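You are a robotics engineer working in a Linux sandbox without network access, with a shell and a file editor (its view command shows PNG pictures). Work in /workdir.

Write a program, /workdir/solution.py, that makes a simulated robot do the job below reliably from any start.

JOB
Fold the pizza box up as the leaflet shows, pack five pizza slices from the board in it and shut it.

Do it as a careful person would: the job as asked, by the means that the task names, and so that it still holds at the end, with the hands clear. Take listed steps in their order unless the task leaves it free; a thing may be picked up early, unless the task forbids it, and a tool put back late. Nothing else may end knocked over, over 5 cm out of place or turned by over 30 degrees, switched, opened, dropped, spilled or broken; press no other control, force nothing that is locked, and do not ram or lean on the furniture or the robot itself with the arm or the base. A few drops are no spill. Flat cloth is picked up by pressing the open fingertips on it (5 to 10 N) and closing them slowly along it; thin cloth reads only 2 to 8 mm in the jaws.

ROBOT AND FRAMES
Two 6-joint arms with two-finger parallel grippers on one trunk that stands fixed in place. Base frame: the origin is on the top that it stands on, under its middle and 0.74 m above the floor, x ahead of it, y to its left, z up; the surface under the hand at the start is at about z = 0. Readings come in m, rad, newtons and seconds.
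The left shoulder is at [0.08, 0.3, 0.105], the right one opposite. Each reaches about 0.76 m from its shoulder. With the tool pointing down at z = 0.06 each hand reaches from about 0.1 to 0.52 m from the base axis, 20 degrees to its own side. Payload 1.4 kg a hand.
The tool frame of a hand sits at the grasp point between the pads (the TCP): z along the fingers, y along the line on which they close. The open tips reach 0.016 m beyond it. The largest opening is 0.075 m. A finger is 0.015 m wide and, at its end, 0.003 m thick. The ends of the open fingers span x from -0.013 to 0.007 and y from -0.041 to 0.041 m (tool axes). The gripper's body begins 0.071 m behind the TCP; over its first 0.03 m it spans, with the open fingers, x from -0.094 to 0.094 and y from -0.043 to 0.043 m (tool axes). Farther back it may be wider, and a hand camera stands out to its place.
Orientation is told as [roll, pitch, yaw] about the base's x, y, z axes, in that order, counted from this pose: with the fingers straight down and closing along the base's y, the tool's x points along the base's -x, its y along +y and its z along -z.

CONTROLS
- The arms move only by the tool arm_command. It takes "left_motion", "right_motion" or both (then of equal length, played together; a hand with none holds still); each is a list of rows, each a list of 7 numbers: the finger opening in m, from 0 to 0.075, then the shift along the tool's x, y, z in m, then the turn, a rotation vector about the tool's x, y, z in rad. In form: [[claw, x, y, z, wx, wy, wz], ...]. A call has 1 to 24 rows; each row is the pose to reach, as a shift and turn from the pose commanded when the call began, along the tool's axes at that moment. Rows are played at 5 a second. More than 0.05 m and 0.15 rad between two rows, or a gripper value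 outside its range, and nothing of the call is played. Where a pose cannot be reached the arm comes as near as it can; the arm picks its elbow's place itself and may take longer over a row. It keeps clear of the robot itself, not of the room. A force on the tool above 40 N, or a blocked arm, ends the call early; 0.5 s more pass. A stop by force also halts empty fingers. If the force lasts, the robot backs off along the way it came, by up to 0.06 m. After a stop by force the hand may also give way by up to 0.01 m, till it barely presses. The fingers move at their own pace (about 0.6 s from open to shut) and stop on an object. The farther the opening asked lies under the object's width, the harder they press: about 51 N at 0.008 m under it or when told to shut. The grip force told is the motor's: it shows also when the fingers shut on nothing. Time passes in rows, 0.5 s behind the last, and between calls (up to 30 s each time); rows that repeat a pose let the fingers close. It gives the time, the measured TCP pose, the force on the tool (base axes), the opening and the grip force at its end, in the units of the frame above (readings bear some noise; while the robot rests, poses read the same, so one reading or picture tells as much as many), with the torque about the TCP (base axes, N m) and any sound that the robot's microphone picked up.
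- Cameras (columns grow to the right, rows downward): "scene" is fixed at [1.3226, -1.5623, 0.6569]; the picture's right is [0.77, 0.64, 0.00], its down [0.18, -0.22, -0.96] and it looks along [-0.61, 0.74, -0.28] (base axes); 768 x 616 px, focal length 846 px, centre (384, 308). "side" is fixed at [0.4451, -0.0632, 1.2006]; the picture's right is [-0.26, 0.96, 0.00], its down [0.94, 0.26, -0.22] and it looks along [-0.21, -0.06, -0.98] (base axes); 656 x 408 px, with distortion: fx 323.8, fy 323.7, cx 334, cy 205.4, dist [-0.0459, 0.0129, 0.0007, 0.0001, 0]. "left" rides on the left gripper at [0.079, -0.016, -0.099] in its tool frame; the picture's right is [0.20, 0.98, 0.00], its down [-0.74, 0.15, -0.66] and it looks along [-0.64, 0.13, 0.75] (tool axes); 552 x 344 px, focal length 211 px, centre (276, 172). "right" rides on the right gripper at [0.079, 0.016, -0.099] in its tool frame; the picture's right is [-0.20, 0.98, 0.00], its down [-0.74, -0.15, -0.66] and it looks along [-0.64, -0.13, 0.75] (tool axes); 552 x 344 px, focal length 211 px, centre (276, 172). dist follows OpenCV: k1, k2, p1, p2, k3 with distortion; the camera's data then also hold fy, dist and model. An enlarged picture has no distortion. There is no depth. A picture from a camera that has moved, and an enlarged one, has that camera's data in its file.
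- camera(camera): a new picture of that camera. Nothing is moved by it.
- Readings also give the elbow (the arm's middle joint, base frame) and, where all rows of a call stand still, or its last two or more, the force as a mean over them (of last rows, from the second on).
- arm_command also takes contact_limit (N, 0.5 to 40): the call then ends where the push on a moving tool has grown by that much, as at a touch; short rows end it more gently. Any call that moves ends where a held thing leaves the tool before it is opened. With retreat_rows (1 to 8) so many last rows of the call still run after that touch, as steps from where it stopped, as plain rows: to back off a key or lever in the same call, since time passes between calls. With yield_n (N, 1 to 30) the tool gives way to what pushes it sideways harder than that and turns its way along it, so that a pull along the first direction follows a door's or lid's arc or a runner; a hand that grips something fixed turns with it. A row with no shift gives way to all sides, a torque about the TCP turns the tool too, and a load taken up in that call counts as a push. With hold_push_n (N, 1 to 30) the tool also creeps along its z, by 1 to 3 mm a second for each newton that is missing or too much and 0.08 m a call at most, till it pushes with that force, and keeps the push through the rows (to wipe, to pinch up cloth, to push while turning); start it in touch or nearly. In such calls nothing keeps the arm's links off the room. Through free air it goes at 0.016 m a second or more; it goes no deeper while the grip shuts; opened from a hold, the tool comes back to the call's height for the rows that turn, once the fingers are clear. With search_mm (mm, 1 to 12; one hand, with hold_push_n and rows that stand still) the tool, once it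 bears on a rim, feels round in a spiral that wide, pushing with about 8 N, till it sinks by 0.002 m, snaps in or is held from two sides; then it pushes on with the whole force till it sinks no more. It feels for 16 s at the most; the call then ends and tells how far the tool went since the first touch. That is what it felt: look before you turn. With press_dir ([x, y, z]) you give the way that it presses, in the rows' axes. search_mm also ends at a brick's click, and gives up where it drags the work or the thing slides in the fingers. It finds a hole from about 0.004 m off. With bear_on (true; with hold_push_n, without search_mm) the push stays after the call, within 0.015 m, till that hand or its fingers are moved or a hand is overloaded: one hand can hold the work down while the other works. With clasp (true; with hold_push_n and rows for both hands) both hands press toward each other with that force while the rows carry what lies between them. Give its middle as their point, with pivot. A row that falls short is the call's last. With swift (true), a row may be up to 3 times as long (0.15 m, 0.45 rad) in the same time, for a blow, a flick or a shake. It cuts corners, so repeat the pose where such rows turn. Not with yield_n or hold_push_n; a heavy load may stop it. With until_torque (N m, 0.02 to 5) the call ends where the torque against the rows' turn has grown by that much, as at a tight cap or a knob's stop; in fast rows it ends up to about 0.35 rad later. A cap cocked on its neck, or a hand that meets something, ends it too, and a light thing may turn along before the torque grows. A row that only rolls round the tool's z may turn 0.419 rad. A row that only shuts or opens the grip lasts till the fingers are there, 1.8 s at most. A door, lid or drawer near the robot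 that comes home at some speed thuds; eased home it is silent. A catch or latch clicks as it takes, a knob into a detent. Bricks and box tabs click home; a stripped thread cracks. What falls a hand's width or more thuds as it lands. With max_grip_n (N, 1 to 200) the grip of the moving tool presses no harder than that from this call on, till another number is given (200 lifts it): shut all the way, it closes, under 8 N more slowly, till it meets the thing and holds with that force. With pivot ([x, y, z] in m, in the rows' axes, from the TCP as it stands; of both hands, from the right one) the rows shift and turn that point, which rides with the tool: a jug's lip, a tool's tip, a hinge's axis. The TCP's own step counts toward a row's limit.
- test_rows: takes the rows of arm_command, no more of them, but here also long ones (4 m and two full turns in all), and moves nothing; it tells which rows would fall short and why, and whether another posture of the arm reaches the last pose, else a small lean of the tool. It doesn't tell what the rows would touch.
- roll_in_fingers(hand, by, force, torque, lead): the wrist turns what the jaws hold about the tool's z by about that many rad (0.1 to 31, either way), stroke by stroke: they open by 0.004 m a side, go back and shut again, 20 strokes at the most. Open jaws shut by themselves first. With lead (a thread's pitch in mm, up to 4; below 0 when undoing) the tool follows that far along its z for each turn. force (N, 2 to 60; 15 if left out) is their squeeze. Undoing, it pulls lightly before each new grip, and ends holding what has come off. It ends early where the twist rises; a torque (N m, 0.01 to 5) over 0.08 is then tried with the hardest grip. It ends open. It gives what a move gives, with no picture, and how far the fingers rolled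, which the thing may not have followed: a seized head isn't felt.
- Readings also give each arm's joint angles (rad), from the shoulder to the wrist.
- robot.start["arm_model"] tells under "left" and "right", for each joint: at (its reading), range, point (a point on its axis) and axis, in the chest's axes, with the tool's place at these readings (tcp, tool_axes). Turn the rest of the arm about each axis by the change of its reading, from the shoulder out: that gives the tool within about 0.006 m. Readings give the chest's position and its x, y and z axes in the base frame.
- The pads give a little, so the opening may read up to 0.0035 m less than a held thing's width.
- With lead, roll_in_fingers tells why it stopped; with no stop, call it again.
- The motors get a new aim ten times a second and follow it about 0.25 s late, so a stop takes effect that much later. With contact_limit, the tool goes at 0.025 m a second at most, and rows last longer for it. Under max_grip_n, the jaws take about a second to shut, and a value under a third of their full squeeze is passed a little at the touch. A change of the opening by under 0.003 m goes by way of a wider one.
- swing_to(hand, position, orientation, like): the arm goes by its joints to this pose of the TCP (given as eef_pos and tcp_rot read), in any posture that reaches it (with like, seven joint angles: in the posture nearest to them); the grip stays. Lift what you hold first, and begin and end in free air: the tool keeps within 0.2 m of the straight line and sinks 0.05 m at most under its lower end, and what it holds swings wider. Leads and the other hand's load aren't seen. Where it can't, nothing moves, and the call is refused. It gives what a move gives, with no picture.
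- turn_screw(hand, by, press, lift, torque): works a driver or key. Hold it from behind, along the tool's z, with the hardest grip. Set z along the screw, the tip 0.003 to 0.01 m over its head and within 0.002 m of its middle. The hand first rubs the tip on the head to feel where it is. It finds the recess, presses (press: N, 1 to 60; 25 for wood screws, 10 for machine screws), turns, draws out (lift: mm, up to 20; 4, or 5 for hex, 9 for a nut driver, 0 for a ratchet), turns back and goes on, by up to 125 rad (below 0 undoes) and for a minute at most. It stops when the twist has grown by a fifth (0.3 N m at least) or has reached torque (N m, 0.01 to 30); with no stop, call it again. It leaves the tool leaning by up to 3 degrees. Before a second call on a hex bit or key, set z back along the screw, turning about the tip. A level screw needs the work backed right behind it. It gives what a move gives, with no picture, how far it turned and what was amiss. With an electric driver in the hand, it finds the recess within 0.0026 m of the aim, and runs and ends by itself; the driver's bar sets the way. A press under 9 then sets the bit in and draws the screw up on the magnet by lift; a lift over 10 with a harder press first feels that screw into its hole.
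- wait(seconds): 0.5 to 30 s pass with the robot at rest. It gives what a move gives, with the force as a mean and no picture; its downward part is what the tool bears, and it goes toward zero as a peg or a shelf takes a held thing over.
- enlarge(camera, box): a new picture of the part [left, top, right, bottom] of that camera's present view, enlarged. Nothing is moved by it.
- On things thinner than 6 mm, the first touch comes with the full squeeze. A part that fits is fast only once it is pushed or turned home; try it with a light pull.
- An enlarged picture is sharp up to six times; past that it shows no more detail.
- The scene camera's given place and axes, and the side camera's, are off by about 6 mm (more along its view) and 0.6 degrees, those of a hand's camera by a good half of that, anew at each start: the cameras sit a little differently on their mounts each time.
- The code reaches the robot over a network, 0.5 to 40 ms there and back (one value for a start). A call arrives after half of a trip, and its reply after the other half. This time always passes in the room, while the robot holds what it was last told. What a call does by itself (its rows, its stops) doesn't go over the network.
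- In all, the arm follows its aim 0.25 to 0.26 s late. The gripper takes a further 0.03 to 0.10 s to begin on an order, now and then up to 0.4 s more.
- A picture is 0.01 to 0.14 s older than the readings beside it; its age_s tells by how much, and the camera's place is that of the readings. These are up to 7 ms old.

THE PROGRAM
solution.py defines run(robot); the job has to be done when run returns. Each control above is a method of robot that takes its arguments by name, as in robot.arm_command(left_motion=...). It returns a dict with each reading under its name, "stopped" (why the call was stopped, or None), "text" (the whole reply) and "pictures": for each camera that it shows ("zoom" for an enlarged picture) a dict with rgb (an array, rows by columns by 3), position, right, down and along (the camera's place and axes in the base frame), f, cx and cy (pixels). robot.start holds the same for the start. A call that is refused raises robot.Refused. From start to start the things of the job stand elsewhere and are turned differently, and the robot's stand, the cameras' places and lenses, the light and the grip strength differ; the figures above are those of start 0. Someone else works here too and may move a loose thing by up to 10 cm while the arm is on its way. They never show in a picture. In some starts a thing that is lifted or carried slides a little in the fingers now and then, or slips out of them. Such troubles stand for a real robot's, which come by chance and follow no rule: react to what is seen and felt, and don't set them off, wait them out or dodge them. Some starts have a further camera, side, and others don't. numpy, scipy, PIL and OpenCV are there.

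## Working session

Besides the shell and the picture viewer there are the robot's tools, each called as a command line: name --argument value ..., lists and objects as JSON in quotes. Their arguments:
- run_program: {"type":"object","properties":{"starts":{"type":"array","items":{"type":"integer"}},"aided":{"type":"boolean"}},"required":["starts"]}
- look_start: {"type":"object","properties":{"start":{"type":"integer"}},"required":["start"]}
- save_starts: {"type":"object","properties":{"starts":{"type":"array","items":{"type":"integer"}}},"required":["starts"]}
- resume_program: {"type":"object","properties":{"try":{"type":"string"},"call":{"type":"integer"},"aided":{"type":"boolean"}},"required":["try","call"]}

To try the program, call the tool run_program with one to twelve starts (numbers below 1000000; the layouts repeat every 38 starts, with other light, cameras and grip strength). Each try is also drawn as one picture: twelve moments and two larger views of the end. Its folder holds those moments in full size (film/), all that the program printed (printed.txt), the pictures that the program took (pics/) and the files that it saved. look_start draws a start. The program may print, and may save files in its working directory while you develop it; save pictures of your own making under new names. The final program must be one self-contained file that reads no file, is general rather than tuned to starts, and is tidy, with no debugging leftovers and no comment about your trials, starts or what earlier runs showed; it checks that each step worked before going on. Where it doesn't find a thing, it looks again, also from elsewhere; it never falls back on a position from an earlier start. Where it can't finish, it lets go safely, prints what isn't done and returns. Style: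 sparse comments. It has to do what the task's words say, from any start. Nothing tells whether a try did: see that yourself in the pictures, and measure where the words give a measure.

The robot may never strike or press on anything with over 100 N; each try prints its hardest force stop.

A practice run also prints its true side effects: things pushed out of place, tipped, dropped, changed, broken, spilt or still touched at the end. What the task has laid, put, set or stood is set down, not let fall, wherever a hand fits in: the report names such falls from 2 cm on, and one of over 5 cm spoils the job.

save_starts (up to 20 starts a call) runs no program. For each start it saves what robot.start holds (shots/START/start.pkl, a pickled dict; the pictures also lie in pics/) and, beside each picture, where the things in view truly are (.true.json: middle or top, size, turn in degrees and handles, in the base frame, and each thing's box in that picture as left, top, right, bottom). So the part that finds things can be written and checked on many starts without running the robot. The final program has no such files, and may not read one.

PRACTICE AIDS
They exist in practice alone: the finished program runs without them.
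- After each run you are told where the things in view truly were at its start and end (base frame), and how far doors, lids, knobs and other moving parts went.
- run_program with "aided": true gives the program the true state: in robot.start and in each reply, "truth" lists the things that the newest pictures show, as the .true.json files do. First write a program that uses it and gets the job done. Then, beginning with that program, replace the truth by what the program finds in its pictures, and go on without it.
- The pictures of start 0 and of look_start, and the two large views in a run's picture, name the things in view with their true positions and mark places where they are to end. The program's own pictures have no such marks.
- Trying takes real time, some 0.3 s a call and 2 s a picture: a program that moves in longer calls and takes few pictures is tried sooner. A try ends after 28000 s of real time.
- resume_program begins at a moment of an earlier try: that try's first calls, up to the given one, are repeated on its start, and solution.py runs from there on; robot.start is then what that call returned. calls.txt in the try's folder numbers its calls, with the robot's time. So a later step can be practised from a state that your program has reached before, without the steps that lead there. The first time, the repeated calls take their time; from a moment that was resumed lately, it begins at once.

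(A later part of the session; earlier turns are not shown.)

```bash
cd /workdir && cat src/jobs.py && cat src/packer.py
```

```text
OPT = {}


BASE_SPOTS = [(u, v) for u in (-0.045, 0, 0.04) for v in (-0.07, 0, 0.07)]
LOCK_SPOTS = [(u, v) for u in (-0.048, -0.03, -0.005) for v in (-0.08, -0.04, 0, 0.04, 0.08)]
FLAT_SPOTS = BASE_SPOTS + [(u, v) for u in (-0.18, -0.105, 0.105, 0.155) for v in (-0.06, 0, 0.06)]


def crease_ways(make, name, *options):
    return lambda: [make(name, s, flip, *args) for s in PLACES[kind(name)] for flip in (1, -1) for args in options]


def pry_ways(name, now):
    return crease_ways(lever, name, *[(now, dip) for dip in ((3.3, 2.4, 4.2) if now < 4 else (3.3,))])


def ear_ways(name, side, now, tops):
    def make():
        ways = [tuck(name, flip, pitch, side, now, tops[0] + {'ear': -10, 'heel': 8}[kind(name)]) for flip in (1, -1) for pitch in (0, 20, -20) if now >= 40]
        for flip, lean, top in itertools.product((1, -1), (0, 15, -15), tops):
            ways.append(turn_ear(name, flip, lean, side, now, top))
            ways[-1].cost += (tops[0] - top) / 40
        return ways
    return make


def front_ways(make, tilts, *args):
    return lambda: [make(s, flip, *args, tilt) for s in PLACES['inner'] for flip in (1, -1) for tilt in tilts]


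def slice_ways(berth, picks):
    return lambda: [lay_slice(berth, pitch, flip, hands) for pitch in PITCHES for flip in (1, -1)
                    for hands in [[hand for hand in HANDS if (hand, pitch) in picks]] if hands]


def lid_ways(now):
    return lambda: [raise_lid(wing, flip, now, top, pitches) for wing in ('wing+', 'wing-') for flip, top, pitches in (
        (1, 95, (0, 55)), (1, 85, (0, 45)), (1, 85, (20, 45)), (1, 65, (0, 25)), (1, 65, (-15, 25)), (1, 65, (20, 25)),
        (-1, 65, (0, 50)), (-1, 65, (20, 50)))]


def shut_ways(rest):
    return lambda: [shut_lid(s, flip, rest, tilts, lean) for s in (0.02, -0.02, 0.05, -0.05, 0.075, -0.075) for flip in (1, -1)
                    for tilts in ((28, 25, 20), (25, 10, 10), (22, 0, 0)) for lean in (0, 12, 25, -15)]


def coming_jobs(angles, packed, picks):
    """What is left to do, in the leaflet's order, with the angles that each job is expected to meet."""
    a, jobs = dict(angles), []

    def add(name, rank, make, busy, *holds, **after):
        jobs.append(Job(name, rank, a, after, make, busy, holds, optional=name[0] in ('flatten', 'tuck') or name == ('raise', 'lid')))
        a.update(after)

    def raise_panel(name, rank, busy, enough, square=0):
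        if a[name] < 33:
            add(('pry', name), rank, pry_ways(name, a[name]), busy, **{name: 45})
        if a[name] < enough:
            add(('press', name), rank, crease_ways(press_over, name, *[(a[name], 170, roll) for roll in (32, 40, 48)]), busy, **{name: 76})
        if a[name] < square:
            add(('flatten', name), rank, crease_ways(flatten, name, (a[name], OPT.get('top', 171))), busy, **{name: 91})

    if a['front'] < 80 or a['rim'] + a['inner'] < 165:
        wall = ['front', 'rim', 'inner', 'ear+', 'ear-']
        for s in '+-':
            if max(a['ear' + s], a['heel' + s]) < 25:
                raise_panel('side' + s, 0, [n + s for n in ('side', 'ear', 'heel')], 60, OPT.get('square', 84))
        for name in ('ear+', 'ear-', 'heel+', 'heel-'):
            busy = [n + name[-1] for n in ('side', kind(name))]
            enough, top = OPT.get(kind(name), {'ear': (66, 137), 'heel': (84, 161)}[kind(name)])
            if a[name] < 40:
                add(('crack', name), 1, ear_ways(name, a['side' + name[-1]], a[name], (top, 120, 90)), busy, FLAT_SPOTS, **{name: 55})
            if a[name] < enough:
                add(('tuck', name), 1, ear_ways(name, a['side' + name[-1]], a[name], (top + 4 * (a[name] > 0.95 * enough),)), busy, FLAT_SPOTS, **{name: 87})
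        if a['front'] < 26:
            if a['front'] < 5 and a['rim'] + a['inner'] < OPT.get('curl', 17):
                add(('pry', 'inner'), 2, pry_ways('inner', a['rim'] + a['inner']), wall[:3], rim=22)
            add(('raise', 'front'), 3, front_ways(raise_front, (30, 20), a['front'], a['rim'] + a['inner']), wall, [p for p in BASE_SPOTS if p[0] >= 0], front=38, rim=25)
        add(('lock', 'front'), 3, front_ways(lock_front, (20, 8), a['front'], a['rim'] + a['inner']), wall, *OPT.get('lockhold', (LOCK_SPOTS, 'side')),
            **dict.fromkeys(wall + ['side+', 'side-'], 90))
    if a['lid'] < 30:
        for name in ('wing+', 'wing-'):
            raise_panel(name, 4, [name], 58, 87)
        raise_panel('flap', 4, ['flap'], 70)
    top = ['back', 'lid', 'flap', 'wing+', 'wing-']
    if a['back'] + a['lid'] < 12:
        add(('raise', 'lid'), 5, lid_ways(a['back'] + a['lid']), top, [p for p in BASE_SPOTS if p[0] <= 0], back=25)
    for berth, pick in enumerate(picks, packed):
        jobs.append(Job((f'pack{berth}', 'slice'), 6, a, {}, slice_ways(berth, pick), picks=pick))
    if a['back'] + a['lid'] < 174:
        add(('shut', 'lid'), 7, shut_ways((a['back'], a['lid'])), top + ['front', 'rim', 'inner'], 'stop', back=90, lid=90)
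    return jobs


def ready_jobs(jobs):
    first = {}
    for job in jobs:
        if job.rank == jobs[0].rank:
            first.setdefault(job.name[1], job)
    return list(first.values())


EYE, GAZE = vec(0.079, 0, -0.099), vec(-0.31, 0, 0.95)
SIGHTS = [(roll, turn(Y, -rad(lean)) @ turn(X, rad(side)) @ turn(Z, rad(roll)) @ DOWN)
          for roll in range(-100, 101, 25) for lean in (-15, 0, 12, 24, 36) for side in (-20, 0, 20)]


SURVEYS = [((0.4, 0.5, 50), (0.42, 0.24, 0), (0.3, 0.05, -75)), ((0.15, 0.6, 75), (0.58, 0.35, 0), (0.5, 0.0, -50), (0.15, 0.12, -100))]
PORTIONS = len(BERTHS)
ATTEMPTS = {'pry': 18, 'press': 8, 'flatten': 3, 'crack': 8, 'tuck': 4, 'raise': 8, 'lock': 8, 'shut': 8, 'drag': 40}


class Stuck(Exception):
    """The work can't go on."""


class Watcher(Hands):
    """Keeps track of the box and the pizza with the cameras."""

    def peer(self, hand, target, distance, roll=0, tilt=20):
        """Takes the hand's camera to where it sees the target past the fingers, and gives its picture, or None."""
        w, chain = self.world, self.world.chain[hand]
        facing = turn(Z, math.atan2(*(target[:2] - chain.base)[::-1]))
        options = [(abs(r - roll) / 60 + abs(deg(math.acos(-(R @ GAZE)[2])) - tilt) / 40 + 3 * (k - 1),
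                    pose(target - facing @ R @ (k * distance * GAZE + EYE), facing @ R)) for r, R in SIGHTS for k in (1, 1.25, 1.5)]
        cost, Ts = (np.array(a) for a in zip(*options))
        q, room = w.reach(hand, Ts)
        things = Space([TABLE_SLAB] + card_slabs(w.box(), w.folds()) + self.site.slabs(), POST_BALLS)
        for i in [i for i in np.argsort(cost) if room[i] > 0.15][:40]:
            balls = arm_balls(chain, q[i], OPEN)
            free = things.clearance(balls)
            if free.min() > 0.003 and free[:len(HAND_BALLS)].min() > 0.03:
                try:
                    self.make_room(other(hand), balls)
                    if self.route(hand, Step(Ts[i], OPEN)):
                        self.travel(hand, Step(Ts[i], OPEN))
                        return self.view(hand)
                except Snag:
                    return self.recover()

    def nearest(self, point):
        return sorted(HANDS, key=lambda hand: abs(np.linalg.norm(self.world.chain[hand].base - point[:2]) - 0.3))

    def glances(self, target, distance, hands):
        """Pictures of a spot from one place after another."""
        for hand, roll, farther in ((0, 0, 1), (0, 60, 1.2), (1, 0, 1.2), (0, -60, 1), (1, -50, 1.4)):
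            view = self.peer(hands[hand], target, distance * farther, roll * (1 if hands[hand] == 'left' else -1), 15)
            if view:
                yield view

    def fixed_views(self, around, half):
        return [self.view(camera, around, half) for camera in self.fixed]

    def survey(self, spots):
        views = self.fixed_views((0.3, 0.22, 0), 0.45) + self.fixed_views((0.3, -0.22, 0), 0.45)
        for hand, s in zip(HANDS, (1, -1)):
            views += [self.peer(hand, vec(x, s * y, 0), 0.38, s * roll, 30) for x, y, roll in spots]
        return [view for view in views if view]

    def get_bearings(self):
        """Finds the blank, learns the errors of arms and cameras on it, and finds the pizza and the table."""
        w, views = self.world, [View(camera, picture, self.now) for camera, picture in self.robot.start['pictures'].items()]
        before = w.state()
        for spots in SURVEYS:
            views += self.survey(spots)
            if find_blank(w, views):
                break
            w.restore(before)
        else:
            raise Stuck('the box was not found')
        self.find_pizza(views)
        spots = apply(w.box(), [(u, v, 0) for u in (-0.13, 0.08) for v in (-0.09, 0.09)])
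        for hand in self.nearest(w.x)[::-1]:
            order = np.argsort(np.abs(np.linalg.norm(spots[:, :2] - w.chain[hand].base, axis=1) - 0.3))
            for spot, roll, tilt in zip(spots[order[[0, 1, 0, 2]]], (0, 75, -75, 0), (20, 25, 25, 42)):
                view = self.peer(hand, spot, 0.21, roll, tilt)
                settle(w, [view] if view else [])
        self.find_pizza()
        self.site.table, self.site.half = find_table(w, views, self.site.board)
        self.look(None, [w.folds()], [])

    def pizza_views(self):
        middle = self.site.board[:3, 3]
        if np.linalg.norm(middle) < 2:
            for k, view in enumerate(self.glances(middle, 0.32, self.nearest(middle))):
                yield [view] + self.fixed_views(middle, 0.4) * (k == 1)
        for spots in SURVEYS:
            yield self.survey(spots)

    def find_pizza(self, views=()):
        """Looks the board over, and then farther afield, till all slices that aren't packed are found."""
        site, seen, sightings = self.site, [], []
        for batch in itertools.chain([views] * bool(views), self.pizza_views()):
            seen += batch
            sightings += [(worth * (0.6 if view.camera == 'scene' else 1), T, view) for view in batch
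                          for worth, T in find_slices(self.world, view, vec(0.3, 0), 0.8, BOARD[2])]
            places = [T[:3, 3] for _, T in distinct([s[:2] for s in sightings])]
            if places or np.linalg.norm(site.board[:3, 3]) < 2:
                near = site.board[:3, 3] if np.linalg.norm(site.board[:3, 3]) < 2 else np.median(places, 0)
                site.board = find_board(self.world, seen, near)
            found = [s for worth, T, view in sightings for s in ([(worth, T)] if outside(site.board, BOARD, T[:3, 3]) < 0 else
                                                                 find_slices(self.world, view, T[:3, 3], 0.07, 0.002))]
            site.slices = [T for _, T in distinct(found) if self.berth_of(T) not in range(self.packed)]
            if len(site.slices) + self.packed >= PORTIONS:
                break
        if not site.slices:
            raise Stuck('no more pizza was found')
        site.slices = site.slices[:PORTIONS - self.packed]

    def berth_of(self, T):
        """The number of the place in the box that this slice lies in, if any."""
        T = inv(self.world.box()) @ T
        off = np.abs(np.array(BERTHS)[:, 1] - T[1, 3])
        if off.min() < 0.023 and abs(T[0, 3]) < 0.03 and abs(T[0, 1]) > 0.85:
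            return off.argmin()

    def slices_in_box(self, view):
        box = self.world.box()
        return [s for s in find_slices(self.world, view, box[:3, 3], 0.17, THICK) if outside(box, vec(0.079, 0.126), s[1][:3, 3]) < 0]

    def check_packed(self, hand):
        """Counts the slice just laid, unless it is seen to lie astray."""
        found, target = [], apply(self.world.box(), (0, BERTHS[self.packed][1] * 0.7, 0.02))
        for view in itertools.chain([self.view(hand)], itertools.islice(self.glances(target, 0.22, (hand, other(hand))), 2)):
            found = distinct(found + self.slices_in_box(view))
            berths = [self.berth_of(T) for _, T in found]
            if self.packed in berths:
                break
        else:
            if any(berth not in range(self.packed) and self.picks(T) for berth, (_, T) in zip(berths, found)):
                raise Snag('the slice lies astray')
        self.packed += 1

    def check_slice(self, hand, piece):
        found = [T for _, T in find_slices(self.world, self.view(hand), piece[:3, 3], 0.1, piece[2, 3])
                 if gap(T, piece)[0] < 0.026 and abs(T[:3, 1] @ piece[:3, 1]) > 0.95]
        if not found:
            raise Snag('the slice is not where it was')
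        return found[0] @ flat_pose(0, 0, math.pi * (found[0][:3, 1] @ piece[:3, 1] < 0))

    def check_box(self, hand):
        w, views = self.world, [self.view(hand)]
        before = w.box()
        if best_of(w, views, [(0, 0.003, NAMES)])[1] < 25:
            views += self.fixed_views(before[:3, 3] + 0.03 * Z, 0.3)
            if not best_of(w, views, [(0, 0.003, NAMES)])[0]:
                raise Snag('the box is not where it was')
        if gap(before, w.box())[0] > 0.015:
            raise Snag('the box has moved')
        return w.box()

    def look(self, hand, likely, doubtful):
        """Brings the estimate of the box up to date, with more pictures till the doubtful folds are sure."""
        w = self.world
        for name, angle in w.folds().items():
            if not (name in LOCKED and locked(w.folds())):
                w.assume(w.index(name), angle, 0.06 if name in ('back', 'lid') and locked(w.folds()) else 0.03 * (abs(angle) > 0.02))

        def middle(names):
            frames = w.frames()
            return np.mean([apply(frames[NAMES.index(name)], (*PANELS[name]['outline'].mean(0), 0)) for name in names], 0)

        views = [self.view(hand)] * bool(hand) + self.fixed_views(middle(['base', 'back', *doubtful[:1]]), 0.3) if hand else []
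        target = middle(['base', *doubtful[:1] * 2])
        hands = (hand, other(hand)) if hand else self.nearest(target)
        before, more = w.state(), self.glances(target, 0.22, hands)
        for attempt in range(5):
            sure = study(w, views[-5:], likely, doubtful, attempt > 0) if views else None
            if sure is not None and (attempt >= 3 or all(s > 0.85 for names, s in sure.items() if set(names) & set(doubtful))):
                return
            views += itertools.islice(more, 1)
            if sure is None and attempt == 1:
                views += self.fixed_views(target, 0.45)
            w.restore(before)
        raise Stuck('the box was lost from sight')

    def recover(self):
        """Puts back a slice that is still held, opens both hands and backs them off the work."""
        if self.carrying and self.width(self.carrying) > 0.025:
            with contextlib.suppress(Snag):
                self.put_back()
        for hand in sorted(HANDS, key=lambda h: h == self.holding):
            T, jaw = self.tool(hand), min(OPEN, self.width(hand) + 0.02)
            if self.space(hand).clearance(self.balls(hand))[:FINGERS].min() < 0.012:
                self.rebase(hand, jaw)
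                with contextlib.suppress(Snag):
                    self.move(hand, Step(T, jaw), Step(T, jaw), Step(shifted(T, -0.035 * T[:3, 2] + 0.025 * Z), jaw), max_grip_n=200)
        self.holding = self.carrying = None


class Packer(Watcher):
    """Decides what is to do next, does it, and looks at what came of it."""

    def __init__(self, robot):
        super().__init__(robot)
        self.attempts, self.setbacks = collections.Counter(), collections.Counter()
        self.pick_lists, self.stocked = {}, False

    def angles(self):
        return {name: deg(angle) for name, angle in self.world.folds().items()}

    def spent(self, job):
        return self.attempts[job.name] >= ATTEMPTS.get(job.name[0], 8)

    def picks_of(self, piece):
        key = (len(self.site.slices), piece.tobytes())
        if key not in self.pick_lists or any(pick[1] is not piece for pick in self.pick_lists[key].values()):
            self.pick_lists[key] = self.picks(piece)
        return self.pick_lists[key]

    def jobs(self):
        self.site.slices.sort(key=lambda T: (T[2, 3] > 0.006 or not self.picks_of(T), not handy(self.picks_of(T)), -len(self.picks_of(T))))
        picks = [self.picks_of(T) for T in self.site.slices]
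        picks[1:] = [pick if handy(pick) else {(self.nearest(T[:3, 3])[0], 0): None} for pick, T in zip(picks[1:], self.site.slices[1:])]
        jobs = coming_jobs(self.angles(), self.packed, picks)
        return [job for job in jobs if not (job.optional and self.spent(job))]

    def work(self):
        while jobs := self.jobs():
            if jobs[0].rank >= 6 and self.packed < PORTIONS and not (self.stocked and self.site.slices):
                self.let_go()
                self.find_pizza()
                self.stocked = True
                continue
            if jobs[0].rank == 6 and not handy(jobs[0].picks) and self.attempts['shift', self.packed] < 3:
                self.shift_slice()
                continue
            ready = [job for job in ready_jobs(jobs) if not self.spent(job)]
            if not ready or self.attempts['drag', 'box'] >= ATTEMPTS['drag']:
                raise Stuck('the step "%s %s" did not succeed' % jobs[0].name)
            choice = self.choose([job for job in ready if self.setbacks[job.name] < 3])
            if choice:
                self.attempt(*choice)
            else:
                self.move_box(jobs, ready)

    def attempt(self, job, hand, *how):
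        (verb, panel), before, snagged = job.name, self.world.folds(), False
        self.attempts[job.name] += 1
        try:
            self.perform(job, hand, *how)
            if job.picks:
                self.check_packed(hand)
        except Snag:
            snagged, self.stocked = True, False
            self.recover()
        doubtful = {'slice': [], 'lid': ['lid'] + ['flap'] * (verb == 'shut')}.get(panel, [panel])
        doubtful += ['side' + panel[-1]] * (kind(panel) in ('ear', 'heel')) + ['side+', 'ear+', 'side-', 'ear-'] * (verb == 'lock')
        if snagged or doubtful:
            self.look(hand, [before, self.world.folds(), {**before, **{name: rad(a) for name, a in job.after.items()}}], doubtful)
        chain = next((names for names in CHAINS if panel in names), ())
        gain = sum(self.world.fold(name) - before[name] for name in chain)
        if (snagged if job.picks else gain < rad(3) or verb in ('lock', 'shut')):
            self.tries[job.name] += 1
            self.setbacks[job.name] += 1

    def shift_slice(self):
        self.attempts['shift', self.packed] += 1
        try:
            self.bring_nearer(self.site.slices[0])
            self.stocked = False
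        except NoPlace:
            self.attempts['shift', self.packed] += 3
        except Snag:
            self.stocked = False
            self.recover()

    def move_box(self, jobs, ready):
        before, hand, shun = self.world.folds(), None, any(self.setbacks[job.name] >= 3 for job in ready)
        self.attempts['drag', 'box'] += 1
        self.setbacks.clear()
        try:
            hand = self.relocate(jobs, ready, shun)
        except Snag as snag:
            self.recover()
            if isinstance(snag, NoPlace) and not shun:
                for job in ready:
                    self.attempts[job.name] += 3
        self.look(hand, [before], [])


def run(robot):
    packer = Packer(robot)
    try:
        packer.get_bearings()
        packer.work()
        print('The box is folded, packed and shut.')
    except (Stuck, Snag) as reason:
        print(f'Not done: {reason}; {packer.packed} of {PORTIONS} slices are packed.')
    with contextlib.suppress(Snag):
        packer.let_go()
    packer.recover()
```

```bash
cd /workdir && cat src/plan.py
```

```text
CELL = 0.015
PRESSES = [(turn(Y, -rad(lean)) @ turn(X, rad(side)) @ turn(Z, rad(roll)) @ DOWN, math.hypot(lean, side) / 60 + abs(roll) / 500)
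           for lean, side in ((0, 0), (12, 0), (24, 0), (34, 0), (0, 25), (0, -25), (20, 25), (20, -25), (32, 18), (32, -18))
           for roll in (0, 35, -35, 68, -68, 95, -95)]
AROUND = np.stack(np.meshgrid(*[np.arange(-0.9, 0.9, CELL)] * 2, indexing='ij'), -1)


def lookup(raster, corner, cell, xy):
    i = np.clip(np.round((xy - corner) / cell).astype(int), 0, np.array(raster.shape) - 1)
    return raster[i[..., 0], i[..., 1]]


def stand_map(chain, paths):
    """For each place of an arm's foot in the box's frame: how far it is inside the region whence one of the paths is in reach."""
    feet = AROUND.reshape(-1, 2)
    good = np.zeros(len(feet), bool)
    for Ts in paths:
        left = np.nonzero(~good & (np.linalg.norm(feet - Ts[0, :2, 3], axis=1) < 0.7))[0]
        for T in Ts[np.unique(np.linspace(0, len(Ts) - 1, 12).astype(int))]:
            d = T[:2, 3] - feet[left]
            ahead = np.zeros((len(left), 4, 4))
            c, s = (d / (np.linalg.norm(d, axis=1, keepdims=True) + 1e-9)).T[..., None]
            ahead[:, 0], ahead[:, 1], ahead[:, 2] = c * T[0] + s * T[1], c * T[1] - s * T[0], T[2]
            ahead[:, :2, 3] = chain.base + np.outer(np.linalg.norm(d, axis=1), (1, 0))
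            left = left[chain.joints(ahead)[1] > 0.1]
        good[left] = True
    good = good.reshape(AROUND.shape[:2])
    return (ndimage.distance_transform_edt(good) - 0.5) * CELL


class NoPlace(Snag):
    """The box can't be taken to where the next job could be done."""


class Job:
    """One step of the work: the ways to do it, the panels that the hand is meant to touch, and the ways to hold the box
    meanwhile: by a side wall, with a stop in front of it, or pressed down at one of some spots."""

    def __init__(self, name, rank, angles, after, make, busy=(), holds=(), picks=None, optional=False):
        self.name, self.rank, self.angles, self.after = name, rank, dict(angles), after
        self.make, self.busy, self.holds, self.picks, self.optional = make, busy, holds, picks, optional
        self.folds = {n: rad(a) for n, a in angles.items()}

    def grips(self):
        if 'stop' in self.holds:
            return stops()
        return wall_grips(self.angles, (0, 12, -12, 24, -24, 35, -35), True)

    def ways(self):
        card = Space(card_slabs(np.eye(4), self.folds, [*self.busy, *lying(self.folds)]))
        ways = []
        for way in self.make():
            free = card.clearance(hand_balls(way.Ts, way.spans)).min()
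            way.cost += 100 * max(0, 0.008 - free)
            if free > -0.002 and way.cost < np.inf:
                ways.append(way)
        return ways


def wall_grips(angles, leans=(0,), sides_only=False):
    """Pinches from above on the walls that stand: pose at rest, pose upright, and cost."""
    out, places = [], (0, 0.012, -0.015, -0.03) if sides_only else PLACES['side']
    folds = {name: rad(a) for name, a in angles.items()}
    for name, places in (('side+', places), ('side-', places), ('front', () if sides_only else (0, -0.07, 0.07))):
        if angles[name] > (85 if name == 'front' else 40):
            along = PANELS[name]['axis']
            across = np.cross(Z, along)
            pinched = ['front', 'rim', 'inner', 'ear+', 'ear-'] if name == 'front' else [name]
            others = Space(card_slabs(np.eye(4), folds, pinched + lying(folds)))
            upright, height = (88, 0.022) if sides_only else (90, 0.027)
            for s, flip, lean in itertools.product(places, (1, -1), leans):
                foot = PANELS[name]['point'] + s * np.abs(along) - 0.003 * across * (name == 'front')
                R = turn(along, rad(upright - 90)) @ turn(across, rad(lean)) @ axes(-Z, flip * across)
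                Ts = np.array([tip_pose(foot + turn(along, rad(a)) @ across * height, R) for a in (angles[name], upright)])
                free = others.clearance(hand_balls(Ts, 0.045)).min()
                if free > 0.005:
                    out.append((*Ts, abs(lean) / 40 + abs(s) + 50 * max(0, 0.012 - free)))
    return out


def stops():
    """Shut fingers that lean against the front wall: pose near it, pose at it, and cost."""
    out = []
    for s, flip, tilt, lean in itertools.product((0, 0.025, -0.025, 0.05, -0.05), (1, -1), (38, 50), (0, 15, -15, 30, -30)):
        T = tip_pose(vec(STOP[0], s, STOP[1]), turn(Y, rad(tilt)) @ turn(X, rad(lean)) @ axes(-Z, flip * X))
        out.append((shifted(T, 0.012 * X), T, abs(lean) / 60 + 6 * abs(s) + (tilt - 38) / 60))
    return out


@functools.cache
def slice_grips(far):
    """Grips in a slice's frame: cost, pitch and tool pose."""
    middle = vec(0, 0, 0.012)
    tilts, yaws, pitches, shifts = ((0, 10, 17), (0, 15, 23, 30), (0, 15, 28, 38, 46), (0, 0.025)) if far else ((0, 12), (0, 12, 20), PITCHES, (0,))
    return [(abs(tilt) / 10 + abs(yaw) / 15 + 20 * abs(shift), pitch,
             pose(shift * Y) @ about(middle, Y, rad(tilt)) @ about(middle, Z, rad(yaw)) @ slice_grip(pitch, flip))
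            for tilt, yaw, pitch, shift in itertools.product(*[{*a, *(-np.array(a))} for a in (tilts, yaws, pitches, shifts)]) for flip in (1, -1)]


def handy(picks):
    return any(abs(pitch) <= 15 and cost < 1.6 for (_, pitch), (cost, _, _) in picks.items())


class Hands(Rig):
    """Chooses hands and postures for the jobs, and keeps the arms clear of things and of each other."""

    def __init__(self, robot):
        super().__init__(robot)
        self.site = Site(np.eye(4), vec(1, 1), flat_pose(9, 9, 0), [])
        self.holding, self.picked, self.packed, self.shunned = None, None, 0, []
        self.maps = {}
        self.tries = collections.Counter()
        self.strains, self.balks, self.jams = (collections.Counter() for _ in range(3))
        self.dice = np.random.default_rng(0)

    def space(self, hand):
        w, arm = self.world, self.balls(other(hand)) + (0, 0, 0, 0.012)
        return Space([TABLE_SLAB] + card_slabs(w.box(), w.folds()) + self.site.slabs(), np.vstack([POST_BALLS, arm]))

    def route(self, hand, step, load=None):
        jaw = max(step.span, self.width(hand))
        return free_path(self.world.chain[hand], self.space(hand), self.posture(hand), self.posture(hand, step.T), jaw, load)

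    def travel(self, hand, step, load=None):
        chain = self.world.chain[hand]
        if hand == self.holding:
            self.let_go()
        if not self.synced[hand]:
            self.swing(hand, self.aim[hand].T)
        route = self.route(hand, step, load)
        if route is None and not self.holding:
            self.park(other(hand), arm_balls(chain, joint_path([self.posture(hand), self.posture(hand, step.T)]), OPEN))
            route = self.route(hand, step, load)
        if route is None:
            raise Snag('no free path')
        steps = [Step(T, step.jaw) for T in chain.forward(joint_path(route, 0.13))[1:]]
        self.move(hand, *steps, pace=0.045 if load is None else 0.03, rest=1, **({} if load is not None else {'max_grip_n': 200}))

    def sweep(self, hand, job, way, box):
        """The balls of the arm along this way and the room that it has, if it is in reach and clear of things."""
        wary = min(2, self.balks[job.name])
        q, room = self.world.reach(hand, box @ way.Ts)
        if room.min() > 0.05 + 0.04 * wary and (self.site.support(apply(box, way.ground)) > 0.008).all():
            balls = arm_balls(self.world.chain[hand], q, way.spans)
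            if (Space(self.site.slabs()).clearance(balls).min() > 0.003 and Space(balls=POST_BALLS).clearance(balls).min() > 0.018 + 0.012 * wary
                    and Space(self.site.slabs(), POST_BALLS).clearance(carried(box, way.sweep)).min(initial=1) > 0.002):
                return balls, room.min()

    def holds(self, hand, job, how, box):
        """The poses in which this hand could hold the box: approach, hold and cost."""
        if how in ('side', 'stop'):
            return [(box @ rest, box @ up, cost) for rest, up, cost in job.grips]
        out = []
        for spot in how:
            p = apply(box, (*spot, THICK))
            d = p[:2] - self.world.chain[hand].base
            if self.site.support(p) > 0.015 and np.linalg.norm(d) < 0.62:
                facing = turn(Z, math.atan2(d[1], d[0]))
                for R, cost in PRESSES:
                    T = tip_pose(p, facing @ R)
                    out.append((T, T, cost + 0.3 * (abs(spot[0]) > 0.046)))
        return out

    def find_hold(self, hand, job, how, box, balls, sweep):
        """The best hold for this hand that keeps out of the way of the other one and the card: cost, approach, hold and kind."""
        avoid, card, on_wall = Space(balls=balls), Space(balls=carried(box, sweep)), how in ('side', 'stop')
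        if self.holding == hand and not on_wall and self.aim[hand].wrench.any() and box is self.here:
            spot = apply(inv(box) @ self.aim[hand].T, (0, 0, TIP))[:2]
            if (np.linalg.norm(np.array(how) - spot, axis=1).min() < 0.02
                    and min(space.clearance(self.balls(hand)).min() for space in (avoid, card)) > 0.015):
                return -0.5, None, None, how
        holds = self.holds(hand, job, how, box)
        if not holds:
            return None
        near, Ts, cost = (np.array(a) for a in zip(*holds))
        shifts = [box[:3, :3] @ vec(x - STOP[0], 0, z - STOP[1]) for x, z in STEER[1::4]] if how == 'stop' else [0.045 * Z]
        q, room = self.world.reach(hand, Ts)
        ok = np.nonzero((room > 0.1) & np.all([self.world.reach(hand, pose(d) @ Ts)[1] > 0.05 for d in shifts], 0))[0]
        if not len(ok):
            return None
        arm = arm_balls(self.world.chain[hand], q[ok], 0.0)
        free = Space(card_slabs(box, job.folds, lying(job.folds)) + self.site.slabs()).clearance(arm)[:, FINGERS * on_wall:].min(1)
        free = np.min([free, card.clearance(arm).min(1), Space(balls=POST_BALLS).clearance(arm).min(1) - 0.015], 0)
        aside = np.min([avoid.clearance(arm)] + [avoid.clearance(arm + (*d, 0)) + 0.004 for d in shifts], (0, 2))
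        cost = cost[ok] + 40 * np.maximum(0, 0.02 - free) + 30 * np.maximum(0, 0.035 - aside) + 100 * (np.minimum(free, aside) < 0.005)
        i = np.argmin(cost)
        return (cost[i] + (how != job.holds[self.tries[job.name] // 2 % len(job.holds)]), near[ok[i]], Ts[ok[i]], how) if cost[i] < 50 else None

    def choose(self, jobs, box=None):
        """The best job, hand, way and hold with the box at this place, or None."""
        self.here = self.world.box()
        box = self.here if box is None else box
        options = [(way.cost + 4 * max(0, 0.25 - found[1]) + 0.3 * (hand == self.holding) + self.tries[job.name] * self.dice.uniform(0, 0.8),
                    job, hand, way, found[0])
                   for job in jobs for way in job.ways for hand in way.hands for found in [self.sweep(hand, job, way, box)] if found]
        best = None
        for cost, job, hand, way, balls in sorted(options, key=lambda o: o[0])[:20]:
            if best and cost - 0.5 > best[0]:
                break
            for hold in [self.find_hold(other(hand), job, how, box, balls, way.sweep) for how in job.holds] or [(0, None)]:
                if hold and (not best or cost + hold[0] < best[0]):
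                    best = (cost + hold[0], job, hand, way, balls, hold[1:])
        return best and best[1:]

    def let_go(self):
        if self.holding:
            hand, self.holding = self.holding, None
            T, jaw = self.aim[hand].T, 0.035 * (self.width(hand) > 0.0008)
            self.move(hand, *[Step(T, jaw)] * 3, Step(shifted(T, 0.045 * Z), jaw))

    def make_room(self, hand, balls):
        """Takes this hand out of the way of the balls, if it is in it."""
        if Space(balls=balls).clearance(self.balls(hand)).min() < 0.035 and not self.park(hand, balls) and not self.holding:
            self.park(other(hand), self.balls(hand))
            self.park(hand, balls)

    def park(self, hand, balls):
        avoid, chain = Space(balls=balls), self.world.chain[hand]
        outward = 1 if hand == 'left' else -1
        Ts = np.array([pose(np.r_[chain.base, 0.135] + r * turn(Z, a)[:, 0], turn(Z, a) @ DOWN)
                       for a in outward * np.radians([-40, -20, 0, 20, 40, 60]) for r in (0.2, 0.28, 0.35)])
        q = chain.joints(Ts)[0]
        parked = arm_balls(chain, q, 0.03)
        free = np.minimum(avoid.clearance(parked), self.space(hand).clearance(parked) + 0.02).min(1)
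        for best in np.argsort(0.005 * np.abs(q - self.posture(hand)).sum(1) - np.minimum(free, 0.06))[:3]:
            if self.route(hand, Step(Ts[best], self.aim[hand].jaw)):
                self.travel(hand, Step(Ts[best], self.aim[hand].jaw))
                return True

    def take_hold(self, hand, near, T, how, first=True):
        jaw = 0.045 if how == 'side' else 0.0
        above = Step(shifted(near, 0.04 * Z), jaw)
        if first:
            self.make_room(other(hand), arm_balls(self.world.chain[hand], self.world.reach(hand, [above.T, T])[0], jaw))
        self.travel(hand, above)
        self.holding = hand
        if how == 'side':
            self.move(hand, Step(near, jaw), Step(T, 0), rest=5, max_grip_n=40)
            if self.width(hand) < 0.0008:
                raise Snag('no wall in the fingers')
        elif how == 'stop':
            self.move(hand, Step(near, 0), Step(T, 0), pace=0.015, rest=1)
        else:
            self.feel(hand, Step(T, 0), (0, 0, TIP), THICK, 15)

    def picks(self, piece, far=False):
        """For each hand and pitch of the tool, the best way to pick this slice: cost, slice and tool pose.
        With far, also slanted grips that are only good for a short move."""
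        box = self.world.box()
        slabs = [TABLE_SLAB] + [slab for slab in self.site.slabs() if slab[0] is not piece]
        if piece[2, 3] < 0.006:
            slabs += card_slabs(box, self.world.folds()) + [(box @ flat_pose(0, v, math.pi / 2), SLICE * (-1, -1, 0), SLICE)
                                                            for _, v in BERTHS[:self.packed]]
        others, out = Space(slabs, POST_BALLS), {}
        options = slice_grips(far)
        Ts = piece @ np.array([T for _, _, T in options])
        for hand in HANDS:
            q, room = self.world.reach(hand, Ts)
            room = np.minimum(room, self.world.reach(hand, pose((0.035 if far else 0.05) * Z) @ Ts)[1] + 0.03)
            for i in np.nonzero(room > 0.06)[0]:
                cost, pitch = options[i][0] + 4 * max(0, 0.25 - room[i]), options[i][1]
                if cost < out.get((hand, pitch), [9])[0] and others.clearance(arm_balls(self.world.chain[hand], q[i], 0.064)).min() > 0.002:
                    out[hand, pitch] = (cost, piece, Ts[i])
        best = min([cost for cost, _, _ in out.values()], default=0)
        return {key: pick for key, pick in out.items() if pick[0] < best + 1.5 + 3 * far}

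    def fetch(self, hand, piece, T, lift=0.05):
        """Picks the slice up. Gives its shape in the tool's frame, as balls."""
        self.make_room(other(hand), arm_balls(self.world.chain[hand], self.world.reach(hand, [shifted(T, lift * Z), T])[0], OPEN))
        self.travel(hand, Step(shifted(T, lift * Z), 0.066))
        centres = apply(inv(T) @ piece, [(x, y, 0.01) for x in (-0.011, 0.011) for y in np.linspace(-0.043, 0.043, 5)])
        T = self.check_slice(hand, piece) @ inv(piece) @ T
        self.move(hand, Step(shifted(T, 0.02 * Z), 0.066), Step(T, 0.066), pace=0.012, rest=1)
        self.move(hand, Step(T, 0), rest=3, max_grip_n=OPT.get('bite', 6.5))
        if not 0.028 < self.width(hand) < (0.049 if lift > 0.04 else 0.061):
            raise Snag('no slice in the fingers')
        self.carrying, self.picked = hand, (T, np.insert(centres, 3, 0.012, 1))
        self.site.slices = [other_piece for other_piece in self.site.slices if other_piece is not piece]
        self.move(hand, Step(shifted(T, lift * Z), 0, span=0.042), pace=0.015)
        return self.picked[1]

    def set_down(self, hand, T):
        self.move(hand, Step(shifted(T, 0.002 * Z), 0), pace=0.012, rest=2)
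        self.carrying = None
        self.move(hand, *[Step(shifted(T, 0.002 * Z), 0.066)] * 3, Step(shifted(T, 0.035 * Z), 0.066), pace=0.015)

    def put_back(self):
        hand, (T, load) = self.carrying, self.picked
        here = self.tool(hand)
        if gap(here, T)[0] > 0.06:
            self.move(hand, Step(shifted(here, max(0, 0.08 - here[2, 3]) * Z), 0, span=0.042), pace=0.015)
            self.travel(hand, Step(shifted(T, 0.035 * Z), 0, span=0.042), load)
        self.set_down(hand, T)

    def bring_nearer(self, piece):
        """Moves a slice that is hard to get at to a better place on the board. Gives its new pose."""
        board, rest = self.site.board, [T for T in self.site.slices if T is not piece]
        spots = [pose(apply(board, (x, y, BOARD[2])), turn(Z, yaw_of(piece) + rad(a)))
                 for x in np.linspace(-0.075, 0.075, 5) for y in np.linspace(-0.105, 0.105, 7) for a in (0, 25, -25)]
        things = Space([(T, SLICE * (-1, -1, 0), SLICE) for T in rest] + card_slabs(self.world.box(), self.world.folds()))
        shape = np.array([(0, y, 0.01, 0.042) for y in (-0.035, 0, 0.035)])
        spots = [T for T in spots if things.clearance(carried(T, shape)).min() > 0 and gap(T, piece)[0] > 0.04
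                 and outside(board, BOARD, apply(T, shape[:, :3])).max() < -0.012]
        for (hand, pitch), (_, _, T) in sorted(self.picks(piece, True).items(), key=lambda item: item[1][0] + abs(item[0][1]) / 40):
            foot = self.world.chain[hand].base
            for spot in sorted(spots, key=lambda S: abs(np.linalg.norm(S[:2, 3] - foot) - 0.38) + 0.5 * gap(S, piece)[0]):
                end = spot @ inv(piece) @ T
                path = [shifted(blend(T, end, k), 0.035 * Z) for k in np.linspace(0, 1, 6)] + [end]
                q, room = self.world.reach(hand, path)
                if (room.min() > 0.03 and room[-1] > 0.1 and things.clearance(arm_balls(self.world.chain[hand], q, 0.066)).min() > 0.002
                        and handy(self.picks(spot))):
                    self.fetch(hand, piece, T, 0.035)
                    self.move(hand, *[Step(T, 0, span=0.042) for T in path[1:-1]], pace=0.015)
                    self.set_down(hand, end)
                    return spot
        raise NoPlace('no better place for the slice')

    def perform(self, job, hand, way, balls, hold):
        start, late = way.steps[0].placed(self.world.box()), hold[0] is not None and self.jams[job.name] % 2
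        if not job.holds or hold[0] is not None:
            self.let_go()
            if job.holds and not late:
                self.take_hold(other(hand), *hold)
            else:
                self.make_room(other(hand), np.vstack([balls.reshape(-1, 4), carried(self.world.box(), way.sweep)]))
        load = self.fetch(hand, *job.picks[hand, way.pitch][1:]) if job.picks else None
        self.jams[job.name] += 1
        self.travel(hand, start, load)
        if late:
            self.take_hold(other(hand), *hold, False)
        self.jams[job.name] -= 1
        box, self.clicks = self.check_box(hand), 0
        for move in way.moves[1:]:
            if move.steps and move.steps[0].jaw > 0.04:
                self.carrying = None
            try:
                self.play(hand, move, box, 0.88 ** min(2, self.strains[job.name]))
            except Snag as snag:
                self.strains[job.name] += 'force' in str(snag)
                self.balks[job.name] += 'reach' in str(snag)
                raise
            for name, angle in move.leaves.items():
                self.world.assume(self.world.index(name), rad(angle), 0.1)

    def play(self, hand, move, box, vigour):
        steps = [s.placed(box, vigour) for s in move.steps]
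        if move.aside:
            T = inv(box) @ self.aim[other(hand)].T
            tip = apply(T, (0, 0, TIP))
            self.move(other(hand), *[Step(box @ shifted(T, vec(x, tip[1], z) - tip), 0) for x, z in move.aside], **move.options)
        elif move.feel is None:
            self.move(hand, *steps, **move.options)
            if move.pinches and self.width(hand) < 0.0008:
                raise Snag('no card in the fingers')
            for again in move.again:
                if not move.till(self.now, hand):
                    self.play(hand, again, box, vigour)
        else:
            height = apply(steps[0].T, move.feel)[2]
            box[2, 3] += self.feel(hand, steps[0], move.feel, THICK if height > 0.0025 else 0.0)

    def margins(self, key, paths, places):
        """For each hand, how far the box could be off from each place (x, y, heading) with one of the paths in reach."""
        if key not in self.maps:
            self.maps[key] = stand_map(self.world.chain['left'], paths())
        return np.array([lookup(self.maps[key], AROUND[0, 0], CELL, seen_from(places, self.world.chain[h].base)) for h in HANDS])

    def hold_margins(self, job, how, places):
        if how in ('side', 'stop'):
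            margins = self.margins(how, lambda: [T[None] for _, T, cost in job.grips if cost < 0.7], places)
            return margins if how == job.holds[0] else np.minimum(margins, 0.013)
        d = np.array([np.linalg.norm(seen_from(places, self.world.chain[h].base)[:, None] - how, axis=2) for h in HANDS])
        return np.minimum(0.55 - d, d - 0.17).max(2)

    def job_margin(self, job, places):
        work = np.full((2, len(places)), -1.0)
        for pitch, hands in {way.pitch: way.hands for way in job.ways}.items():
            rows = [HANDS.index(hand) for hand in hands]
            margins = self.margins((job.name, pitch), lambda: [way.Ts for way in job.ways if way.pitch == pitch], places)
            work[rows] = np.maximum(work, margins)[rows]
        if job.holds:
            work = np.minimum(work, np.max([self.hold_margins(job, how, places) for how in job.holds], 0)[::-1])
        ground = job.ways[0].ground[:, :2] if job.ways else []
        return np.min([work.max(0)] + [self.site.support(spread(places, p)) for p in ground], 0)

    def footing(self, places, folds, least=-1.0):
        """The room to spare that the box has at each place: to the table's edge, the board, the stand and the arms' feet."""
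        points = np.vstack([apply(T, np.insert(MARK_XY[MARK_PANEL == i][::4], 2, 0, 1)) for i, T in enumerate(panel_frames(folds).values())])
        free = np.column_stack([self.site.support(places[:, :2]) - 0.08, np.ones((len(places), 3))])
        for p in points[np.argsort(-np.linalg.norm(points[:, :2], axis=1))]:
            rows = np.nonzero((free >= least).all(1))[0]
            free[rows, 1:] = np.minimum(free[rows, 1:], self.site.room(spread(places[rows], p[:2]), p[2]))
        return free

    def relocate(self, jobs, ready, shun=False):
        """Drags the box by one of its walls to where the most of the coming jobs can be done."""
        w = self.world
        x, y, heading = w.x[:3]
        grid = np.stack(np.meshgrid(x + 0.02 * np.arange(-int((x - 0.08) / 0.02), (0.6 - x) / 0.02),
                                    y + 0.02 * np.arange(-int((y + 0.6) / 0.02), (0.6 - y) / 0.02),
                                    heading + np.radians(np.arange(0, 360, 10)), indexing='ij'), -1)
        places = grid.reshape(-1, 3)
        origin = np.argmin(np.abs(places - w.x[:3]).sum(1))
        least = np.minimum(0, self.footing(places[[origin]], w.folds())[0] - 0.003)
        free = self.footing(places, w.folds(), least)
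        nodes = np.nonzero((free >= least).all(1))[0]
        places, free, origin = places[nodes], free[nodes], np.searchsorted(nodes, origin)
        grips = [g for g in wall_grips(ready[0].angles) if g[2] < 0.03]
        if not grips:
            raise NoPlace('no wall to drag the box by')
        usable = np.vstack([self.margins(up.round(2).tobytes(), lambda: [np.array([up, shifted(up, 0.045 * Z)])], places)
                            for _, up, _ in grips]) > 0
        effort, before = csgraph.dijkstra(drag_graph(grid.shape[:3], nodes, free, usable), directed=False, indices=origin, return_predecessors=True)
        margin = np.array([self.job_margin(job, places) for job in jobs])
        score, chain = np.zeros(len(places)), np.ones(len(places), bool)
        for rank in sorted({job.rank for job in jobs}):
            group = margin[[job.rank == rank for job in jobs]]
            score += chain * ((group > 0.012) * (1 + 10 * np.minimum(group, 0.045))).sum(0)
            chain &= (group > 0.012).all(0)
        first = margin[[job in ready for job in jobs]].max(0)
        score += 30 * np.minimum(first, 0.03) + 25 * np.minimum(free, 0.025).sum(1) - effort[:len(places)] / 25
        self.shunned += [(ready[0].rank, w.x[:3].copy())] * shun
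        for rank, place in self.shunned:
            score -= 6 * (rank == ready[0].rank) * np.exp(-(apart(places, place) / 0.07) ** 2)
        score[first <= 0] = -np.inf
        score[origin] = -np.inf
        for _ in range(70):
            goal = np.argmax(score)
            if score[goal] == -np.inf:
                break
            if self.choose(ready, flat_pose(*places[goal])):
                route = [goal]
                while route[-1] != origin:
                    route.append(before[route[-1]])
                layer, index = np.divmod(route[::-1], len(places))
                end = 1 + np.argmax(layer[1:] != layer[1])
                grip, hand = divmod(layer[1] - 1, 2)
                return self.drag(HANDS[hand], grips[grip], places[index[1:end]], free[index[1:end]])
            score -= 1.5 * np.exp(-(apart(places, places[goal]) / 0.1) ** 2) + np.where(apart(places, places[goal]) < 0.025, np.inf, 0)
        raise NoPlace('no place for the box')

    def drag(self, hand, grip, places, free):
        near, up, _ = grip
        places = np.column_stack([places[:, :2], np.unwrap(places[:, 2])])

        def line(a, b):
            return np.linspace(a, b, 2 + int(np.linalg.norm((b - a) * (1, 1, 0.2)) / 0.02))

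        route, i = [], 0
        while i < len(places) - 1:
            for j in range(len(places) - 1, i, -1):
                part = line(places[i], places[j])
                reach = self.world.reach(hand, [flat_pose(*p) @ up for p in part])[1]
                if reach.min() > 0.08 and (self.footing(part, self.world.folds()) >= np.minimum(0.01, free[i:j + 1].min(0)) - 0.003).all():
                    break
            route, i = route + [flat_pose(*p) for p in part[1:]], j
        self.let_go()
        Ts = [box @ up for box in route]
        self.make_room(other(hand), arm_balls(self.world.chain[hand], self.world.reach(hand, Ts)[0], 0.0))
        box = self.world.box()
        self.take_hold(hand, box @ near, box @ up, 'side')
        self.move(hand, *[Step(T, 0) for T in Ts], pace=0.02, twist=0.1, rest=1)
        self.world.put_box(route[-1])
        self.let_go()
        return hand


def apart(places, place):
    return np.hypot(np.linalg.norm(places[:, :2] - place[:2], axis=1), 0.15 * wrap(places[:, 2] - place[2]))


def seen_from(places, point):
    d = (complex(*point) - (places[:, 0] + 1j * places[:, 1])) * np.exp(-1j * places[:, 2])
    return np.column_stack([d.real, d.imag])


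def spread(places, point):
    d = complex(*point) * np.exp(1j * places[:, 2])
    return places[:, :2] + np.column_stack([d.real, d.imag])


def drag_graph(shape, nodes, free, usable):
    """Layer 0 holds the places with the box let go; each further layer the places with one grip on it."""
    n = len(nodes)
    number = np.full(shape, -1)
    number.ravel()[nodes] = np.arange(n)
    number = np.pad(np.pad(number, ((1, 1), (1, 1), (0, 0)), constant_values=-1), ((0, 0), (0, 0), (1, 1)), 'wrap')
    at = np.array(np.unravel_index(nodes, shape)) + 1
    toll = 1 + (60 * np.maximum(0, 0.012 - free) + 300 * np.maximum(0, -free)).sum(1)
    edges = []
    for layer, ok in enumerate(usable, 1):
        a = np.nonzero(ok)[0]
        edges.append((a, layer * n + a, np.full(len(a), 6.0)))
        for step in list(itertools.product((-1, 0, 1), repeat=3))[:13]:
            b = number[tuple(at[:, a] + np.array(step)[:, None])]
            both = (b >= 0) & ok[b]
            edges.append((layer * n + a[both], layer * n + b[both], 0.25 * np.linalg.norm(step) * (toll[a[both]] + toll[b[both]])))
    a, b, cost = (np.concatenate(e) for e in zip(*edges))
    return sparse.csr_matrix((cost, (a, b)), shape=(n * (len(usable) + 1),) * 2)
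```

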